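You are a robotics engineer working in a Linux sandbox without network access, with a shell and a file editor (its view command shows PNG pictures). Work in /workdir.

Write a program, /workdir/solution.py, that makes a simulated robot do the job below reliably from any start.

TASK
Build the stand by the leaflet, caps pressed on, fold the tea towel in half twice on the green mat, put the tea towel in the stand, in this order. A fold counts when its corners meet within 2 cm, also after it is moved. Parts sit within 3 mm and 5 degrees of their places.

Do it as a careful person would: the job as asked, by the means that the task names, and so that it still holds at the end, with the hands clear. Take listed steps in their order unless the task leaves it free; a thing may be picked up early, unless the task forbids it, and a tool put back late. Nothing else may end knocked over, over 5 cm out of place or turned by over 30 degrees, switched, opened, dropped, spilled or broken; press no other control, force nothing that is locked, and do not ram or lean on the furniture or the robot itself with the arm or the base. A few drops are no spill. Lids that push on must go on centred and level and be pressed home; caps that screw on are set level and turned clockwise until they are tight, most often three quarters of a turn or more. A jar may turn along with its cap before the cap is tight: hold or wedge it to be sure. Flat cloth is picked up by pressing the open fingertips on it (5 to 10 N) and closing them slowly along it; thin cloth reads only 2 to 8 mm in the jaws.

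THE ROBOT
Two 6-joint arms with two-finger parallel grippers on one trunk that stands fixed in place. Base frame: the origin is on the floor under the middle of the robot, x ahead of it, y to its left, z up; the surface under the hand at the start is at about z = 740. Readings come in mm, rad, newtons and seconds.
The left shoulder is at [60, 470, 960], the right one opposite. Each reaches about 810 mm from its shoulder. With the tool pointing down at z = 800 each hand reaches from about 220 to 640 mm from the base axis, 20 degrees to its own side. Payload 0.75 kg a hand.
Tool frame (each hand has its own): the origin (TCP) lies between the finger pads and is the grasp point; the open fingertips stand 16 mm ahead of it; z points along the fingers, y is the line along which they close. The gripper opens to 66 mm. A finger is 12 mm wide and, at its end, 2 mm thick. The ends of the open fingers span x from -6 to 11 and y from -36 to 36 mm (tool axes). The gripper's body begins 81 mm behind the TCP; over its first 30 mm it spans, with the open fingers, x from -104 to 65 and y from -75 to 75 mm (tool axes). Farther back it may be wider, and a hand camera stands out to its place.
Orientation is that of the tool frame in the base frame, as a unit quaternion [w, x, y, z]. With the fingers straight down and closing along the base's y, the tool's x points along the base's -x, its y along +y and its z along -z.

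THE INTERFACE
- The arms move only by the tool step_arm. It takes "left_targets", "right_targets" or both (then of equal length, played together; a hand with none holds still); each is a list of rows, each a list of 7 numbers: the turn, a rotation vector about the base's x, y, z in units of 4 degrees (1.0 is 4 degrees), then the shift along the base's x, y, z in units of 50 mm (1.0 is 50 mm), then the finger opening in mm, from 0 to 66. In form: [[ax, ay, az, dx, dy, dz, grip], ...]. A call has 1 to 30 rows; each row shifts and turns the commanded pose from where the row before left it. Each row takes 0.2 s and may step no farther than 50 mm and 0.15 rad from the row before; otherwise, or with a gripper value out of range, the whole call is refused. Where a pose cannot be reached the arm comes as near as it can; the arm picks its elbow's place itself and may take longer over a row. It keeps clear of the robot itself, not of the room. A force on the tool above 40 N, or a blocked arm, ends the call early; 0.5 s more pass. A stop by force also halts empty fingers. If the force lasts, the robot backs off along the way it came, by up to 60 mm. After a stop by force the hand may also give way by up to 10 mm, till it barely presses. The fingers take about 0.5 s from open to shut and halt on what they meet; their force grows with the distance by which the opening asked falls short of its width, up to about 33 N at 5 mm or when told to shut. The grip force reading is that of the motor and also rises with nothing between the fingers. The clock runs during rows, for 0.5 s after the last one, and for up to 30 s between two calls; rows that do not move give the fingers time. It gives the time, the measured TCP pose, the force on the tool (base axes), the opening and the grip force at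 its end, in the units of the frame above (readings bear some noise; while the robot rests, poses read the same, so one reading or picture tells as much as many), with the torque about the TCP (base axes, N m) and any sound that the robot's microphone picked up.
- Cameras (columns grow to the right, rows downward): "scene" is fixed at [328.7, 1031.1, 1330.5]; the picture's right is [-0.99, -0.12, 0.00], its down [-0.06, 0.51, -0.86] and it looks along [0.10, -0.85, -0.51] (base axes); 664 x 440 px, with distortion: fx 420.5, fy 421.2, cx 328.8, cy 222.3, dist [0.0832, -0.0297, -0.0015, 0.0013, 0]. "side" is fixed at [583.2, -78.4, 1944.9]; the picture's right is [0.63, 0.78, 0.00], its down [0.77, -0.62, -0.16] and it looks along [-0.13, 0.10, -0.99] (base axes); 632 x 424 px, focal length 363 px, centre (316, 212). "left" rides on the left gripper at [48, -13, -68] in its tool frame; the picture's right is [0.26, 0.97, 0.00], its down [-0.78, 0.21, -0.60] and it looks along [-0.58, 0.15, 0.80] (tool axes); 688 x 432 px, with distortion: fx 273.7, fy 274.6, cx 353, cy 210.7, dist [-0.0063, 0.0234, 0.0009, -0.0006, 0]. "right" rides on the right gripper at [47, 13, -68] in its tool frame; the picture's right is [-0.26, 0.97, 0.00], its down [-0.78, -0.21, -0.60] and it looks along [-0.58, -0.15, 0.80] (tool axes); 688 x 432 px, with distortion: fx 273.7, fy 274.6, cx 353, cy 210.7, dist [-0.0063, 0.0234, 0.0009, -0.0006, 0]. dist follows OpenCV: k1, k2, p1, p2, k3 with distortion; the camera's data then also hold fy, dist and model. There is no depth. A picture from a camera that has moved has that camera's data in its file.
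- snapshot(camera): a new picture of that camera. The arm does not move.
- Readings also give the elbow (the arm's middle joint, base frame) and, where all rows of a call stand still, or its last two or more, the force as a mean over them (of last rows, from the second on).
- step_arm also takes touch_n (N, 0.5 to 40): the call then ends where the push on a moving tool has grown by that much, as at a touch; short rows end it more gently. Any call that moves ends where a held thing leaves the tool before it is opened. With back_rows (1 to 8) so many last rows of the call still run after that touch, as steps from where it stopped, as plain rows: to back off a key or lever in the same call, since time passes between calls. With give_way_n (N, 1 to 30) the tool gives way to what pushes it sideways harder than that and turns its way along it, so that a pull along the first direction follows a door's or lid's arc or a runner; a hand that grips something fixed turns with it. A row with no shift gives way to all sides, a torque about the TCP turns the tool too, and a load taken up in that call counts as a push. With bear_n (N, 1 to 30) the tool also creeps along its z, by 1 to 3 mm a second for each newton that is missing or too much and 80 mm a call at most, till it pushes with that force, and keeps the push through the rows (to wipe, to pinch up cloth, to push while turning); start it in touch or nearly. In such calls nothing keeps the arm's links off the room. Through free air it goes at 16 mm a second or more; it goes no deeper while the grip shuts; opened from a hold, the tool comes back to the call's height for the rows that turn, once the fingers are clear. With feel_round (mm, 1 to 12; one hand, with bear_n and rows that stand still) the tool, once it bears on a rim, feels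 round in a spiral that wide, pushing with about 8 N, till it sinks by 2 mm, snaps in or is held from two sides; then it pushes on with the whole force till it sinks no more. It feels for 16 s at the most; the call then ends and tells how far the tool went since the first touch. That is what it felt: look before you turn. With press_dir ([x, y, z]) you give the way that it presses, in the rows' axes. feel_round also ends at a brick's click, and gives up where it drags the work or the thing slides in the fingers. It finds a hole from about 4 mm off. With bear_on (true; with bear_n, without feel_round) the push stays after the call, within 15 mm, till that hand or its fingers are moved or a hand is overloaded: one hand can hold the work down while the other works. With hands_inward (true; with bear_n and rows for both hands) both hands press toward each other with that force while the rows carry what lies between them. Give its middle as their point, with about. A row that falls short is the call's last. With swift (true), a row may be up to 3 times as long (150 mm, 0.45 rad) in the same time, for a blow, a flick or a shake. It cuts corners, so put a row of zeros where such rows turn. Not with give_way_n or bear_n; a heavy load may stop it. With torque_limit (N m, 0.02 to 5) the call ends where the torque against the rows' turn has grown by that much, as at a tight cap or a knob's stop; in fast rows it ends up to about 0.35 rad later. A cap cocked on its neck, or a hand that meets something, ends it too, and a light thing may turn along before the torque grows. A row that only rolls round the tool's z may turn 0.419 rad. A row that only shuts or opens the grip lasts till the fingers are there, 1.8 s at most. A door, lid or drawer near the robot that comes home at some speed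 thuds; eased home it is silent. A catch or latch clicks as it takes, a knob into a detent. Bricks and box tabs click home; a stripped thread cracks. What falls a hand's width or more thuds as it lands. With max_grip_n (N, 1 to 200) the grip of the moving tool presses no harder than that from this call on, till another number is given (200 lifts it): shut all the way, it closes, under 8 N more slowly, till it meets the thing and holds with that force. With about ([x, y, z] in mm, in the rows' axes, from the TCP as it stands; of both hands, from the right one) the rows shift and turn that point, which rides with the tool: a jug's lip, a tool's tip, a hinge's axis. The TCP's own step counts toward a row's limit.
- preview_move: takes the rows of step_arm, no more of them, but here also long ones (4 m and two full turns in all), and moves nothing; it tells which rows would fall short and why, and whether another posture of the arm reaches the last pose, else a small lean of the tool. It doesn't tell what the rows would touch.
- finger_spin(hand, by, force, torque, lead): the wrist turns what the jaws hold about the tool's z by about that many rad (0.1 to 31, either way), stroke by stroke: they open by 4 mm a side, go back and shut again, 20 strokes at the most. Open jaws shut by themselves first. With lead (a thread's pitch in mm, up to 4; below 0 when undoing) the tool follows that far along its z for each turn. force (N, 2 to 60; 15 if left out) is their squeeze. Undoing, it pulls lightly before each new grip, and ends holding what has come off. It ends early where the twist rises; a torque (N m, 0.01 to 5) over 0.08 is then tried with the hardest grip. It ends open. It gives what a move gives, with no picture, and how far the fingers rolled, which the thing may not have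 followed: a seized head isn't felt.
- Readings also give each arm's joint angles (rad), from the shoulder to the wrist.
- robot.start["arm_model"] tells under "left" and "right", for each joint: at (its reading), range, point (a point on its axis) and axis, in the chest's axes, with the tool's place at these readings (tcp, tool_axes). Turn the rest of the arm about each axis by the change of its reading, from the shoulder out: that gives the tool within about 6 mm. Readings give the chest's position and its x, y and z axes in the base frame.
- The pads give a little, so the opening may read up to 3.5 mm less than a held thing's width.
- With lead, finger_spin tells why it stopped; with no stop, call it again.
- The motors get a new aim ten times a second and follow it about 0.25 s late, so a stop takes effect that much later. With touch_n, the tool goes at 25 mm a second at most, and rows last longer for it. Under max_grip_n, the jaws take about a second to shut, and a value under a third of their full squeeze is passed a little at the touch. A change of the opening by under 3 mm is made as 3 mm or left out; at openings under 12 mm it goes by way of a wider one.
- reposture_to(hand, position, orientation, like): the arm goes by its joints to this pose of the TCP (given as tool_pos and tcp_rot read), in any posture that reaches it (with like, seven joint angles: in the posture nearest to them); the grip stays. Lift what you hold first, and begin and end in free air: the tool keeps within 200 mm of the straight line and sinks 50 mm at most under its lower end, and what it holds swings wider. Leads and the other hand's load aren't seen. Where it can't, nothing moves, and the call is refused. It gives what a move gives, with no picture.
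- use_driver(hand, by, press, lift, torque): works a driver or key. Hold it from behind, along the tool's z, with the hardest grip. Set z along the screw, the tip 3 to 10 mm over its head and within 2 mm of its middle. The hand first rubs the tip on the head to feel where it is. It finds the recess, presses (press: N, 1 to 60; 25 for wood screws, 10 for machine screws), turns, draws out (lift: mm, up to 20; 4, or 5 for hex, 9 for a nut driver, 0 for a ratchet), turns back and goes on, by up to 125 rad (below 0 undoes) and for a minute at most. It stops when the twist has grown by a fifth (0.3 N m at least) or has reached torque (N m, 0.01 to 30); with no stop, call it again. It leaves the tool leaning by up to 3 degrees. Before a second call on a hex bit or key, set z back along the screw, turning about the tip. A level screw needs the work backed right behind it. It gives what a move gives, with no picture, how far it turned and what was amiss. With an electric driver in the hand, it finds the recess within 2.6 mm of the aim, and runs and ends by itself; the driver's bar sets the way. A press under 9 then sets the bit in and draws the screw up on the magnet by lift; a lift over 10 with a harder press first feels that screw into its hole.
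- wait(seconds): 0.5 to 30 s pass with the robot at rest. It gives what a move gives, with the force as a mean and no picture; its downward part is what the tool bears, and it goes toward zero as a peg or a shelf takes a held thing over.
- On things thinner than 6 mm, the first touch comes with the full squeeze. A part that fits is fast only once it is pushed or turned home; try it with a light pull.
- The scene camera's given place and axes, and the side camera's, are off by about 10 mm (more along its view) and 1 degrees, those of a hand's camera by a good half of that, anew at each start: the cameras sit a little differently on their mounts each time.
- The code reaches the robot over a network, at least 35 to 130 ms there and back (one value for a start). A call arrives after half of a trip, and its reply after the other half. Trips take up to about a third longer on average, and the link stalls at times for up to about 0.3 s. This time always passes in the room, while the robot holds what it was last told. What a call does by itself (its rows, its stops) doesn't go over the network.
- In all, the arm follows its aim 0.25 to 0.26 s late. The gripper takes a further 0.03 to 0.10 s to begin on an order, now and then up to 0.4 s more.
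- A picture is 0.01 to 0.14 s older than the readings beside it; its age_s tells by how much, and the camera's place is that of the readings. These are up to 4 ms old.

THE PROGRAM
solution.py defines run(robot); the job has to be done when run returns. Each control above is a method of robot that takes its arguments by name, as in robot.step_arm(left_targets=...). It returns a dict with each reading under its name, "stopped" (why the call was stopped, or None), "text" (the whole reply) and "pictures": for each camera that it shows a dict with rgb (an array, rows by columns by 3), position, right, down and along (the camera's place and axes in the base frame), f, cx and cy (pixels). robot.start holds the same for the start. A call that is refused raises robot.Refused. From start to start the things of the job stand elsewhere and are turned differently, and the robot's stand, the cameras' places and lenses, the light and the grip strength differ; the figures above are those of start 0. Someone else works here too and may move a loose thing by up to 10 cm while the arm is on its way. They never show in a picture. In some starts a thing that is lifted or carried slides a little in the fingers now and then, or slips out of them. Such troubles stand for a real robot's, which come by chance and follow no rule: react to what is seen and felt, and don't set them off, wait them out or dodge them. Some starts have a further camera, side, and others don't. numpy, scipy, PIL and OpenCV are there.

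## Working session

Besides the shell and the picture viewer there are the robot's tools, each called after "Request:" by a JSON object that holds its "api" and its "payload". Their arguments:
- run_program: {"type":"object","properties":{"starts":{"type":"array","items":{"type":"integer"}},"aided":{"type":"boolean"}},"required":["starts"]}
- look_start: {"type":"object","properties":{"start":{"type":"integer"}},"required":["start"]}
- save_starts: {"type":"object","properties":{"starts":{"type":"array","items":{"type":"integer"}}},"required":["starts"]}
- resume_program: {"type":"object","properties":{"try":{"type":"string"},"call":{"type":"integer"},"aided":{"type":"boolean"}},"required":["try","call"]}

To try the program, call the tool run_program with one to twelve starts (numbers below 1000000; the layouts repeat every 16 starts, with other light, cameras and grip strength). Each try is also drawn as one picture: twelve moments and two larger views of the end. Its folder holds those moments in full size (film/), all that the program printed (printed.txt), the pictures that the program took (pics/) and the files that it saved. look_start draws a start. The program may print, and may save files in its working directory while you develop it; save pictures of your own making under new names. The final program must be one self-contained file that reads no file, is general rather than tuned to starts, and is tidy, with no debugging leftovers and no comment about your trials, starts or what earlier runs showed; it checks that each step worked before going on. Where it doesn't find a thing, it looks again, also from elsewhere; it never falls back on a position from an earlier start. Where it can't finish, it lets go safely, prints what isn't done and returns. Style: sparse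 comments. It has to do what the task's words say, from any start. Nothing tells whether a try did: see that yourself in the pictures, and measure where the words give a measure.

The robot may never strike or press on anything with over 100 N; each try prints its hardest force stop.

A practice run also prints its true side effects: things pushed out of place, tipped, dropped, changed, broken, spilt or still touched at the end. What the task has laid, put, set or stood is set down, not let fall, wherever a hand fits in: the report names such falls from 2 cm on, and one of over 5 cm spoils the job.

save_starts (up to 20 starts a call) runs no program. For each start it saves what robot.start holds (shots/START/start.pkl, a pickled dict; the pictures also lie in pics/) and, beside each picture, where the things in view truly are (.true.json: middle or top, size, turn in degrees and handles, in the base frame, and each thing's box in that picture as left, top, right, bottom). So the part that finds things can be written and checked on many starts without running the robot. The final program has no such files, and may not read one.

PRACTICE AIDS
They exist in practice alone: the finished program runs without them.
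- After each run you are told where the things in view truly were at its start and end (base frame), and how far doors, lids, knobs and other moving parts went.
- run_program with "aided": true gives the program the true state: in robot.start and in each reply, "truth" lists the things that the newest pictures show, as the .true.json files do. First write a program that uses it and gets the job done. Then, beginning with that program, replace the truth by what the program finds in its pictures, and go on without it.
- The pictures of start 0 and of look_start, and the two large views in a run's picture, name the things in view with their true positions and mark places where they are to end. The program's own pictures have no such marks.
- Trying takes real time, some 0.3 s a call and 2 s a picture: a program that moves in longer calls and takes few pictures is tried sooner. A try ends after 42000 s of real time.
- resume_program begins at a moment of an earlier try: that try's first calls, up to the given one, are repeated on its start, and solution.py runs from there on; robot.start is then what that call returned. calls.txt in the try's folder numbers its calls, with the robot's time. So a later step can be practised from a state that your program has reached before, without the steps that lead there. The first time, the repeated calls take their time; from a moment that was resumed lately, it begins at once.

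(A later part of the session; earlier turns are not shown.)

View /workdir/view/a.png

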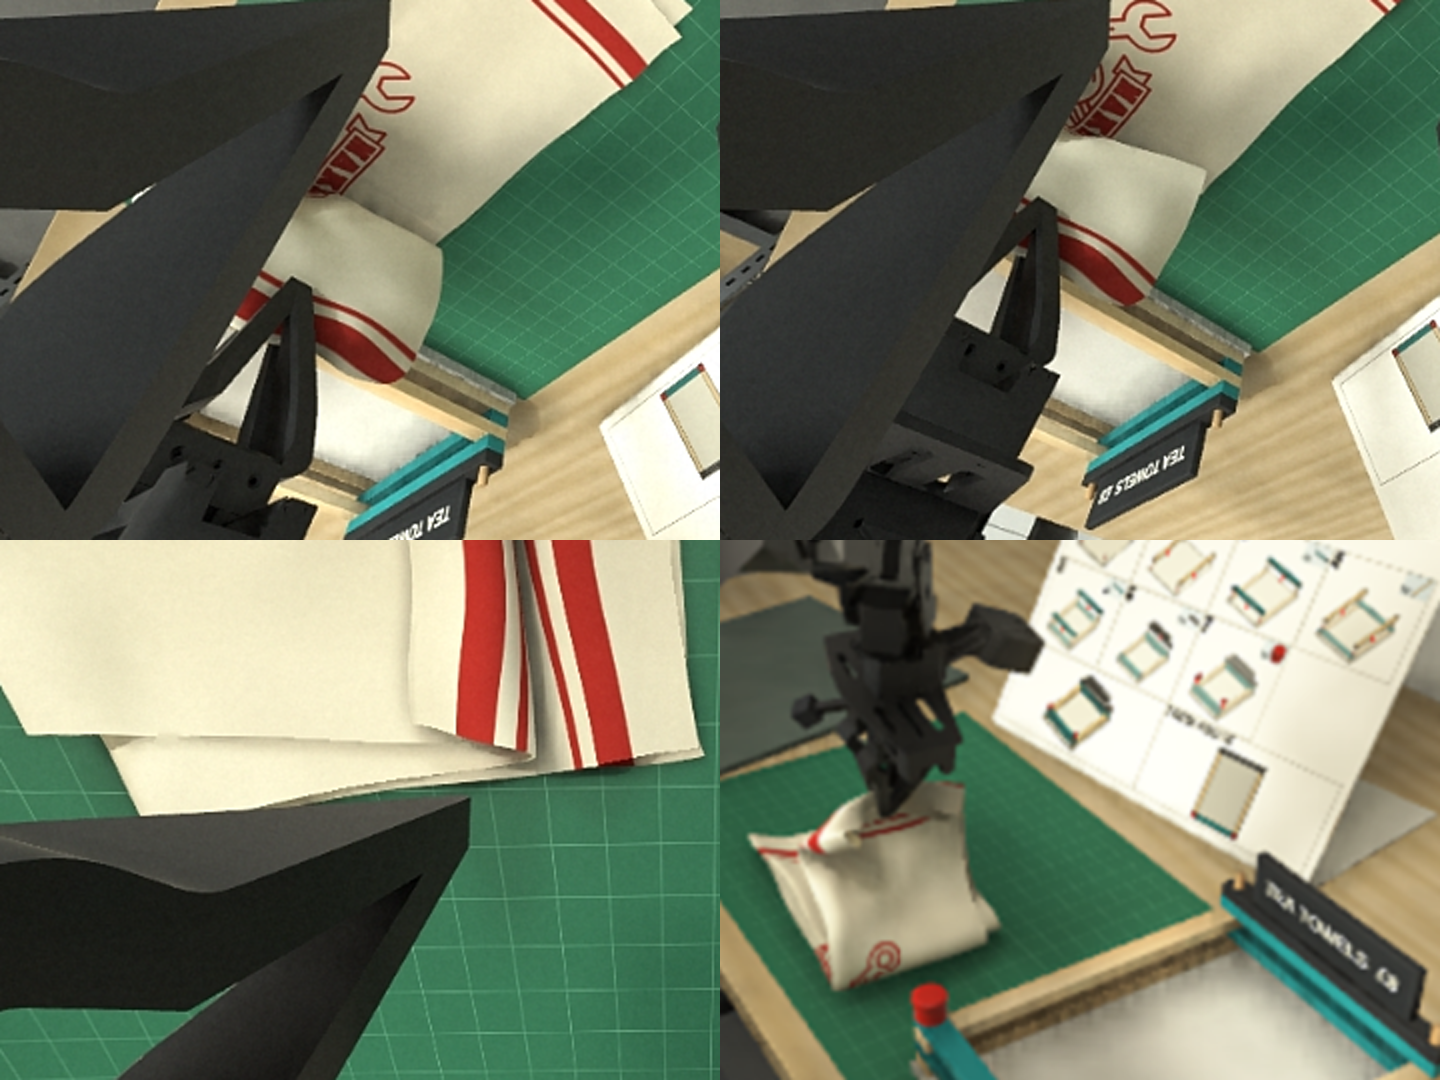

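```bash
cd /workdir/dev; cat > /tmp/v.py <<'EOF'
import sys,glob,cv2
sys.path.insert(0,'/workdir/dev')
from lib import *
ims=[];L=[]
for r in ('160_start331','159_start315','158_start347'):
    E=records(r); me=[e for e in E if e[0]=='shot' and e[2]=='measure_end' and e[3]=='left']
    ims.append(me[0][4]['rgb'][130:400,60:420]); L.append(r)
    for tag in ('low','left','combed'):
        e=[e for e in E if e[0]=='peek' and e[1]==tag][0]; ims.append(cv2.resize(e[3][150:270,230:390],(360,270),interpolation=cv2.INTER_CUBIC)); L.append(tag)
grid(ims,cols=4,labels=L)
EOF
python3 /tmp/v.py; for t in low left combed done; do echo $t; grep -a -h -m1 "PEEK [0-9]* $t " ../runs/1{58,59,60}_start*/log.txt | sed 's/.*second//' | tr -d '[]' | awk '{split($1,a,",");split($2,b,","); printf "%s,%s|%s,%s ",a[2],a[3],b[2],b[3]}'; echo; done
```

```text
low
83,-12|81,-26 91,-7|93,-26 72,-18|74,-16 85,-11|82,-7 89,-6|85,-14 83,-12|86,-27 83,-19|78,-26 83,-7|79,-22 90,-5|84,-28 85,-8|85,-18 83,-14|75,-16 84,-6|89,-8 77,-12|70,-15 89,-24|81,-24 85,-14|81,-26 86,-13|88,-22 80,-9|75,-9 84,-6|80,-22 90,-30|84,-38 77,-14|73,-15 81,-13|75,-17 89,-15|88,-16 84,-7|88,-10 85,-11|87,-17 82,-8|85,-13 78,-7|85,-25 76,-12|72,-19 82,-6|81,-9 84,-8|77,-7 82,-10|83,-23 82,-12|82,-22 84,-6|76,-7 91,-22|81,-13 79,-7|80,-11 
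left
28,-21|4,-5 79,-14|61,-20 43,-24|52,-33 89,-27|63,-15 82,-9|61,-24 71,-28|60,-25 32,-20|7,-8 47,-26|46,-36 81,-21|58,-29 88,-7|76,-6 35,-23|11,-14 86,-8|69,-19 44,-26|4,-10 16,-13|2,-6 67,-31|59,-28 59,-31|45,-22 30,-21|8,-13 31,-23|5,-6 75,-23|63,-19 34,-23|7,-16 86,-10|71,-10 32,-17|10,-6 44,-26|4,-7 48,-27|5,-5 88,-9|86,-5 73,-25|63,-20 81,-12|69,-14 35,-23|9,-5 88,-7|79,-4 63,-28|57,-27 29,-19|4,-7 32,-23|12,-17 72,-32|52,-34 34,-25|-4,-5 
combed
23,-11|3,-4 22,-24|6,-10 25,-14|2,-13 35,-14|0,-6 18,-20|1,-3 18,-6|4,-2 27,-11|6,-6 34,-14|9,-8 15,-24|6,-3 22,-13|-3,-5 28,-14|11,-12 77,-16|-4,-1 28,-13|4,-10 15,-8|2,-6 24,-9|7,-12 27,-14|-7,-10 23,-11|6,-7 30,-22|6,-5 13,-5|0,-2 24,-13|5,-10 26,-18|-1,-3 29,-12|11,-5 31,-14|2,-3 32,-12|5,-5 32,-21|-1,-10 21,-19|3,-6 17,-13|6,-8 26,-12|9,-4 36,-26|-3,-3 20,-8|1,-4 24,-10|4,-6 25,-12|11,-16 9,-6|9,-3 22,-14|-4,-5 
done
21,-9|4,-3 15,-17|5,-3 23,-10|2,-8 33,-9|1,-5 14,-15|1,-3 19,-7|5,-2 27,-9|6,-4 34,-9|9,-5 10,-5|6,-3 19,-9|-2,-4 27,-10|10,-4 14,-8|-4,-3 20,-11|4,-7 16,-7|1,-5 25,-8|7,-4 24,-9|-6,-3 21,-10|7,-3 30,-22|6,-5 14,-5|0,-2 24,-11|4,-3 23,-11|0,-3 28,-9|10,-3 31,-8|3,-3 31,-10|5,-5 33,-22|-1,-10 19,-11|2,-5 16,-8|6,-5 29,-10|9,-3 27,-15|-1,-3 20,-5|1,-3 26,-9|4,-4 25,-10|9,-9 12,-6|8,-2 24,-10|-3,-5 Traceback (most recent call last):
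  File "/tmp/v.py", line 7, in <module>
    ims.append(me[0][4]['rgb'][130:400,60:420]); L.append(r)
               ~~^^^
IndexError: list index out of range
```

```bash
cd /workdir/dev; cat t143.py | head -30; cat t144.py | head -30; ls -la /tmp/*.pkl | awk '{print $5,$9}'; sed -n 60,100p lib.py
```

```text
# collects in-stand 'open' shots with the stand pose, corner and truth -> view/open.pkl
from lib import *
import re,os
D=[]
for r in (142,143,144,147,148,149,156,158):
  for d in sorted(glob.glob(f'/workdir/runs/{r}_*')):
    if not os.path.exists(d+'/log.pkl'): continue
    L=open(d+'/log.txt',errors='ignore').read().split('\n')
    c=[l for l in L if l.startswith('CHECKPOINT putting')]
    if not c: continue
    st=pickle.load(open(d+'/state_%s.pkl'%c[0].split(' t ')[0].split()[-1],'rb'))
    O={}
    for i,l in enumerate(L):
        if l.startswith('OPEN right') and L[i+1].startswith('PEEK'):
            n=int(L[i-1].split()[1]); t=l.split(']')[1].split()
            O[n]=(np.array(l.split('[')[1].split(']')[0].split(),float),float(t[0]),np.array(eval(L[i+1].split()[3]),float),float(t[-1]))
    for e in raw_records(d):
        if e[0]=='shot' and (e[1] in O and e[2]=='open' or e[2]=='stowed'): D.append((d.split('/')[-1],e,st['stand'],st['mat'],O.get(e[1])))
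pickle.dump(D,open('/workdir/view/open.pkl','wb')); print(len(D),sum(x[-1] is not None for x in D))
from lib import *
D=pickle.load(open('/workdir/view/open.pkl','rb')); R=[]
for d,e,stand,mat,o in D:
    if o is None: continue
    s=shot_of(e); v=StandView([s],mat,stand); xy,a,c,sh=o
    corner=frame([*xy,BASE+1],rz(rad(a))); end,short=v.shortfall(corner)
    q=apply(inverse(corner),c)
    R.append((d,s.n,end-q[:,1].max(),short,q[:,1].max()-q[1,1],q[1,2],end-short-q[1,1]))
A=np.array([r[2:] for r in R]); ok=np.isfinite(A[:,1])
print('end err',np.percentile(A[ok,0],[2,10,50,90,98]),'short err',np.percentile((A[:,1]-A[:,2])[ok],[2,10,50,90,98]),'top err',np.percentile(A[ok,4],[2,10,50,90,98]))
for r in R:
    if abs(r[2]-np.median(A[ok,0]))>7 or abs(r[3]-r[4]+5)>7: print(r[0],r[1],np.round(r[2:],0))
46928223 /tmp/b161.pkl
2973762 /tmp/f150.pkl
106212431 /tmp/s161.pkl
        for t in json.load(open(f))['things']: seen[(t['name'],tuple(t.get('centre',t.get('top'))))]=t
    return list(seen.values())
def overlay(s,things):
    im=s.rgb.copy()
    for t in things:
        if 'centre' not in t or 'yaw' not in t: continue
        T=frame(t['centre'],rz(rad(t['yaw'])))
        if 'slat' in t['name'] and 'board' not in t['name']:
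            L=t['size'][0]/2; dots(im,s.project(apply(T,[[a*L,b*9,5.5] for a in(-1,1) for b in (-1,1)]+[[L-10,0,5.5],[10-L,0,5.5]])),(255,0,255))
        if t['name']=='stand':
            dots(im,s.project(apply(T,[[a*113,b*143,-27.5] for a in(-1,1) for b in (-1,1)]+[[a*100,b*130,z] for a in(-1,1) for b in (-1,1) for z in (-27.5,39.5)])),(0,0,255))
        if t['name']=='dowel cap': dots(im,s.project(apply(T,[[0,0,9.5]])),(0,255,0))
    return im
def peeks(r,cam='scene',box=None): 
    E=[e for e in records(r,'peek') if e[2]==cam]
    return [e[3] if box is None else e[3][box[1]:box[3],box[0]:box[2]] for e in E],[e[1] for e in E]
def draw_fit(im,shape,pose,s):
    c,m,p=edge_profiles(shape,pose,s,4)
    if not len(c): return im
    o,w=edge_offsets(c,0.8); good=(np.abs(o)<1)&(w>0.4); k=im.shape[1]/s.rgb.shape[1]
    uv=(s.project(apply(pose,p))+0.5)*k-0.5
    dots(im,uv[good],(0,255,0),0.8); dots(im,uv[~good],(255,0,255),0.8); return im
def xyy(p): return np.r_[p[:3,3],deg(bearing(p[:3,0]))]
def ortho(s,c,half,cell=0.33,z=741.,gain=True):
    """top view: x up, y left"""
    hx,hy=(half,half) if np.isscalar(half) else half
    x,y=np.meshgrid(np.arange(c[0]+hx,c[0]-hx,-cell),np.arange(c[1]+hy,c[1]-hy,-cell),indexing='ij')
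    return lookup(s.rgb,s.project(np.stack([x,y,0*x+z],-1)),cv2.INTER_CUBIC)
def towel_of(s):
    for t in s.truth or []:
        if t['name']=='tea towel': return np.array(t['own_corners'])
def raw_records(r):
    with open(rundir(r)+'/log.pkl','rb') as f:
        while True:
            try: yield pickle.load(f)
            except Exception: return
def shot_of(e):
    global _S0
    _S0=_S0 or start(0)
    _,n,t,h,pic,err,mount,op,truth=e
    pic=dict(pic); pic['rgb']=pic['rgb'] if pic['rgb'].ndim==3 else cv2.imdecode(pic['rgb'],1)[...,::-1].copy()
```

```bash
cd /workdir/dev; cat > t164.py <<'EOF'
import sys
sys.argv=['','162_start363']; exec(open('t161.py').read())
import os
def stripe(s,corner):
    along,out=np.arange(-95.0,30),[]
    for inset in (14,24,34):
        spots=apply(corner,np.stack(np.broadcast_arrays(np.arange(-3.0,4)[:,None]-inset,along,3.0),-1))
        red=s.colour_at(spots)==RED
        band=np.flatnonzero(np.convolve(red.mean(0),np.ones(8),'valid')>6.8)
        if len(band): out.append(red[:,max(band[0]-10,0):max(band[0]-2,0)].sum()/7)
    return out
for c in (805,820,832,843,857):
    s=shot(P[snaps.index(c)]); t=s.on_plane([[368,100]],CLOTH)[0]; print(c,t,stripe(s,frame(t,rz(heading_of(s.tool)+CAMERA_TURN))))
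R=[]
for r in (156,157,158,159,160):
  for d in sorted(glob.glob(f'/workdir/runs/{r}_*')):
    if not os.path.exists(d+'/log.pkl'): continue
    L=open(d+'/log.txt',errors='ignore').read().split('\n'); O={}
    for i,l in enumerate(L):
        if l.startswith('OPEN '): O[int(L[i-1].split()[1])]=(np.array(l.split('[')[1].split(']')[0].split(),float),float(l.split(']')[1].split()[0]))
    for e in raw_records(d):
        if e[0]=='shot' and e[1] in O:
            xy,a=O[e[1]]; R.append((max(stripe(shot_of(e),frame([*xy,CLOTH if e[3]=='left' else BASE+1],rz(rad(a)))),default=-1),d[-12:],e[1],e[3]))
R.sort(); print(len(R),np.percentile([r[0] for r in R],[5,50,95])); print([(round(r[0],1),)+r[1:] for r in R[:12]])
EOF
python3 t164.py | tail -7
```

```text
805 [427.23 140.69 741.  ] [np.float64(0.0), np.float64(0.0), np.float64(0.0)]
820 [416.75 144.85 741.  ] [np.float64(0.0), np.float64(0.0), np.float64(0.0)]
832 [410.18 155.72 741.  ] [np.float64(0.0), np.float64(0.0), np.float64(0.0)]
843 [409.85 158.27 741.  ] [np.float64(0.0), np.float64(0.0), np.float64(0.0)]
857 [409.74 159.4  741.  ] [np.float64(0.0), np.float64(0.0), np.float64(0.0)]
407 [2.29 3.   3.43]
[(-1, '158_start338', 1092, 'right'), (-1, '158_start338', 1127, 'right'), (-1, '158_start338', 1150, 'right'), (-1, '158_start338', 1175, 'right'), (-1, '158_start338', 1210, 'right'), (-1, '158_start338', 1235, 'right'), (np.float64(1.7), '159_start311', 872, 'left'), (np.float64(1.9), '158_start341', 1025, 'left'), (np.float64(1.9), '158_start343', 875, 'left'), (np.float64(2.0), '156_start309', 933, 'left'), (np.float64(2.0), '158_start343', 789, 'left'), (np.float64(2.0), '158_start345', 828, 'left')]
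```

```bash
cd /workdir && cat > /tmp/e.py <<'EOF'
exec(open('dev/ed.py').read())
sub('src/e_find.py',('''        """Where along the y of a corner the pile ends, and how far its top layer, told by the red band, stops short of that."""
        along, found = np.arange(-95.0, 30), []
''','''        """Where along the y of a corner the pile ends, and how far its top layer, told by the red band, stops short of that.

        The band comes after a thin stripe, unless the hem lies turned back.
        """
        along, found, stripe = np.arange(-95.0, 30), [], False
'''),
('''                found.append((end, end - along[band[0]] - BAND))
        return max(found, key=lambda pair: pair[1]) if found else (0, np.inf)''','''                found.append((end, end - along[band[0]] - BAND))
                stripe |= (colours[:, :band[0]][:, -10:-2] == RED).sum() > 4
        return max(found, key=lambda pair: pair[1]) if stripe else (0, np.inf)'''))
sub('src/h_towel.py',('''    def smooth(self):
        """The right hand holds the fold down while the left one strokes the hem flat."""
''','''    def smooth(self, lower):
        """The right hand holds the fold down while the left one strokes the hem, which is curled back, over and flat."""
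'''),
('''        for y, start, height in (0, -100, 10), (-20, -85, 7), (20, -85, 7):
''','''        for y, start, height in np.array([[0, -100, 10], [-20, -85, 7], [20, -85, 7]]) - [0, 6 * lower, lower]:
'''),
('''    def match_corners(self):
        self.even_out(self.left)
''','''    def flatten_hem(self):
        for lower in (0, 3, 5):
            self.smooth(lower)
            with contextlib.suppress(Trouble):
                self.measure_layers(self.left, self.folded @ frame([*FOLDED, 0]))
                return
        raise Trouble('the hem of the towel does not lie flat')

    def match_corners(self):
        self.even_out(self.left)
'''))
sub('src/i_run.py',("self.smooth)","self.flatten_hem)"))
EOF
python3 /tmp/e.py; cd dev; cat > /tmp/v.py <<'EOF'
import sys
sys.path.insert(0,'.')
sys.argv=['','162_start363']; exec(open('t161.py').read())
mat=find_mat([shot(p) for p in P[:18]]); print(xyy(mat))
s=shot(P[snaps.index(769)]); v=ClothView([s],mat); g=frame([385,245,CLOTH],rz(np.pi/2))
F=[v.corner(g@frame([0,k*HALF_WIDTH,0]),k,(45,45),45,18) for k in (1,-1)]; print([(xyy(a),b) for a,b in F])
for c in (755,805,820,832):
    s=shot(P[snaps.index(c)]); print(c,s.camera[:3,3])
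grid([ortho(shot(P[snaps.index(c)]),[400,130],(120,180),0.6) for c in (740,769,805,857)],cols=2)
EOF
python3 /tmp/v.py | tail -6
```

```text
[432.  28. 741.   0.]
[(array([378.31, 124.66, 741.  ,  72.  ]), np.float64(0.0)), (array([332.66, 183.69, 741.  ,  72.  ]), np.float64(0.0))]
755 [416.71 130.28 940.07]
805 [417.72 131.97 940.65]
820 [406.94 136.16 939.96]
832 [400.58 147.05 939.24]
```

View /workdir/view/a.png

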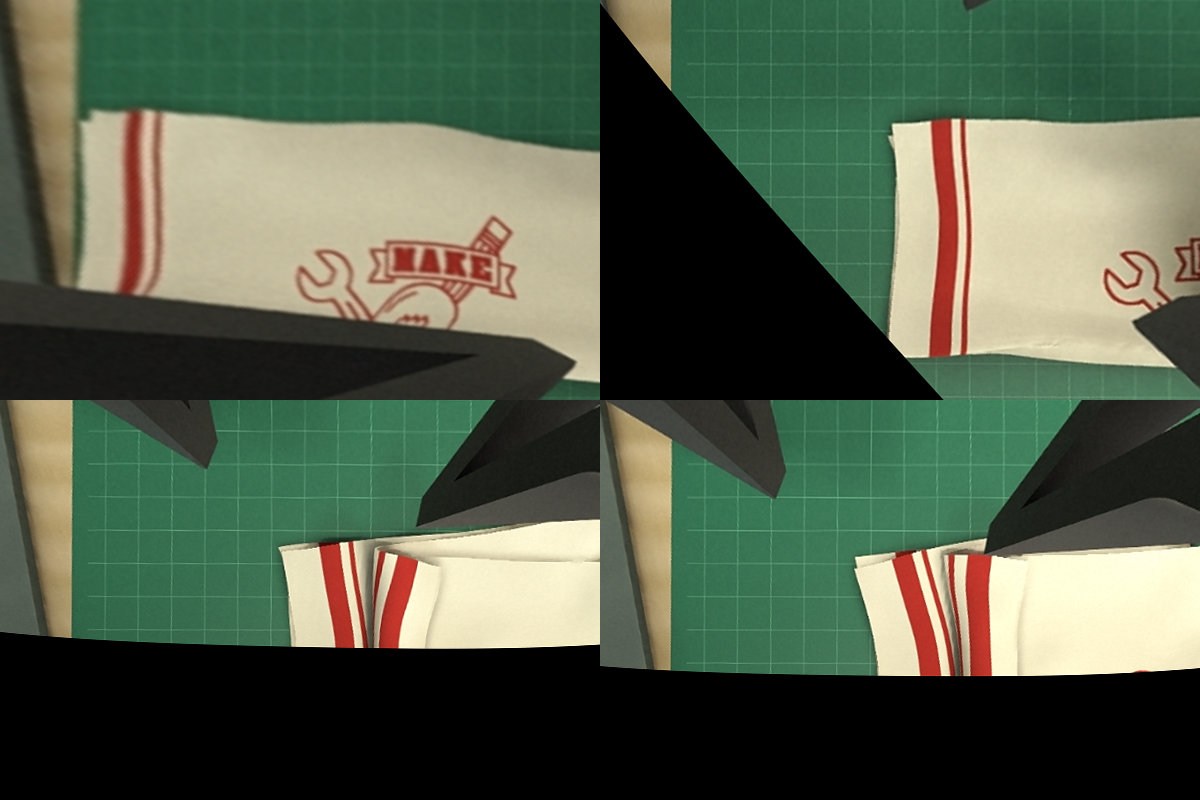

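```bash
cd /workdir && cat > /tmp/e.py <<'EOF'
exec(open('dev/ed.py').read())
sub('src/h_towel.py',('''                return
        raise Trouble('the hem of''','''                return
            self.rest(self.left)
        raise Trouble('the hem of'''))
EOF
python3 /tmp/e.py; cat > dev/e71.py <<'EOF'
def run(robot):
    try:
        class R:
            start = pickle.load(open(f'/workdir/shots/{start_number() % 16}/start.pkl', 'rb'))
        job = Job(R); job.robot = robot
        A = pickle.load(open('/workdir/runs/162_start363/arms.pkl', 'rb'))
        for arm in job.arms: arm.errors, arm.tint = A[arm.name]['errors'], A[arm.name]['tint']
        job.note(robot.wait(seconds=0.5))
        for arm in job.arms: arm.grip = arm.opening; job.resync(arm, arm.pose)
        job.mat, job.stand, job.built = frame([432, 28, CLOTH]), frame([443, -314, BASE], rz(rad(-2))), list(LEAFLET)
        job.capped, job.snaps = list(CAP_SEATS), 2
        job.folded = frame([377, 136, CLOTH], rz(np.pi / 2)) @ frame([-FOLDED[1], 0, 0], rz(-np.pi / 2))
        job.look(job.left, job.folded[:3, 3], 0, 300, 22, 4); peek(job, 'start')
        job.look(job.left, job.folded[:3, 3], 0, 260, 22, -35)
        job.rest(job.left)
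        job.work(job.steps()[-4:] + [('final', lambda: (peek(job, 'final'), None)[1])])
    except Exception:
        say(traceback.format_exc())
EOF
python3 - <<'EOF'
import sys; sys.path.insert(0,'/workdir/dev')
from lib import *
a=Arm('left',start(11))
for t in (4,-20,-35): print(t,a.margin(view_pose(a,np.array([377,36,741.]),0,260,22,t)))
EOF
```

```text
4 0.2144160004599412
-20 0.2190587929717987
-35 0.19014576839480202
```

```bash
cd /workdir && cat dev/e71.py && wc -l src/*.py
```

```text
def run(robot):
    try:
        class R:
            start = pickle.load(open(f'/workdir/shots/{start_number() % 16}/start.pkl', 'rb'))
        job = Job(R); job.robot = robot
        A = pickle.load(open('/workdir/runs/162_start363/arms.pkl', 'rb'))
        for arm in job.arms: arm.errors, arm.tint = A[arm.name]['errors'], A[arm.name]['tint']
        job.note(robot.wait(seconds=0.5))
        for arm in job.arms: arm.grip = arm.opening; job.resync(arm, arm.pose)
        job.mat, job.stand, job.built = frame([432, 28, CLOTH]), frame([443, -314, BASE], rz(rad(-2))), list(LEAFLET)
        job.capped, job.snaps = list(CAP_SEATS), 2
        job.folded = frame([377, 136, CLOTH], rz(np.pi / 2)) @ frame([-FOLDED[1], 0, 0], rz(-np.pi / 2))
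        job.look(job.left, job.folded[:3, 3], 0, 300, 22, 4); peek(job, 'start')
        job.look(job.left, job.folded[:3, 3], 0, 260, 22, -35)
        job.rest(job.left)
        job.work(job.steps()[-4:] + [('final', lambda: (peek(job, 'final'), None)[1])])
    except Exception:
        say(traceback.format_exc())
   121 src/a_geom.py
   313 src/b_arm.py
   223 src/c_shot.py
   129 src/d_fit.py
   488 src/e_find.py
   139 src/f_hand.py
   638 src/g_build.py
   521 src/h_towel.py
    43 src/i_run.py
  2615 total
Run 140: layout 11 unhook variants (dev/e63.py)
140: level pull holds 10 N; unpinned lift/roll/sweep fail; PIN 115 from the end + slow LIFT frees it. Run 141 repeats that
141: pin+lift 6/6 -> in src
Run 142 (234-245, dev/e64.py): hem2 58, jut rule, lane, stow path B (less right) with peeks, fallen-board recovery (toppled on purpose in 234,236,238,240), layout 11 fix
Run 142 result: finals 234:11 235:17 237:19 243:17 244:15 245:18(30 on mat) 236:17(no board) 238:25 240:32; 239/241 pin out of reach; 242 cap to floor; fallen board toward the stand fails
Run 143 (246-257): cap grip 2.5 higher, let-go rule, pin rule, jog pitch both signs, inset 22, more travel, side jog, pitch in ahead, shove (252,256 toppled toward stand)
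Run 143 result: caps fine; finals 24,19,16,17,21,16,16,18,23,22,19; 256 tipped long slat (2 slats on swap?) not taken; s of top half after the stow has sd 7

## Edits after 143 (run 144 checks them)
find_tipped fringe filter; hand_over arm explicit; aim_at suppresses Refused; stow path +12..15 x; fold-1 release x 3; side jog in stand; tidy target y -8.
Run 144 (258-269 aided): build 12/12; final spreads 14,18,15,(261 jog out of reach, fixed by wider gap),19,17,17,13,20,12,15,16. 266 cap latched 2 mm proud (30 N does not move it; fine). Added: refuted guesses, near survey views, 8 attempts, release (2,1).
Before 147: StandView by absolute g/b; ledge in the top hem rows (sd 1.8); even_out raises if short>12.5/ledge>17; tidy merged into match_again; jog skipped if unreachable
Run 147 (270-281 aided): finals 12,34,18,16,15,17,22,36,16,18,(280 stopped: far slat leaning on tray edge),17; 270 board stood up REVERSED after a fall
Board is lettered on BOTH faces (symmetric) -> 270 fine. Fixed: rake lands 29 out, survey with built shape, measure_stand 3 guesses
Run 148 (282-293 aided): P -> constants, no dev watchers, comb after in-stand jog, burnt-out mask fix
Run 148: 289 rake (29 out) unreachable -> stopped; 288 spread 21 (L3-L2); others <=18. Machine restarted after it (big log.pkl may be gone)
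```

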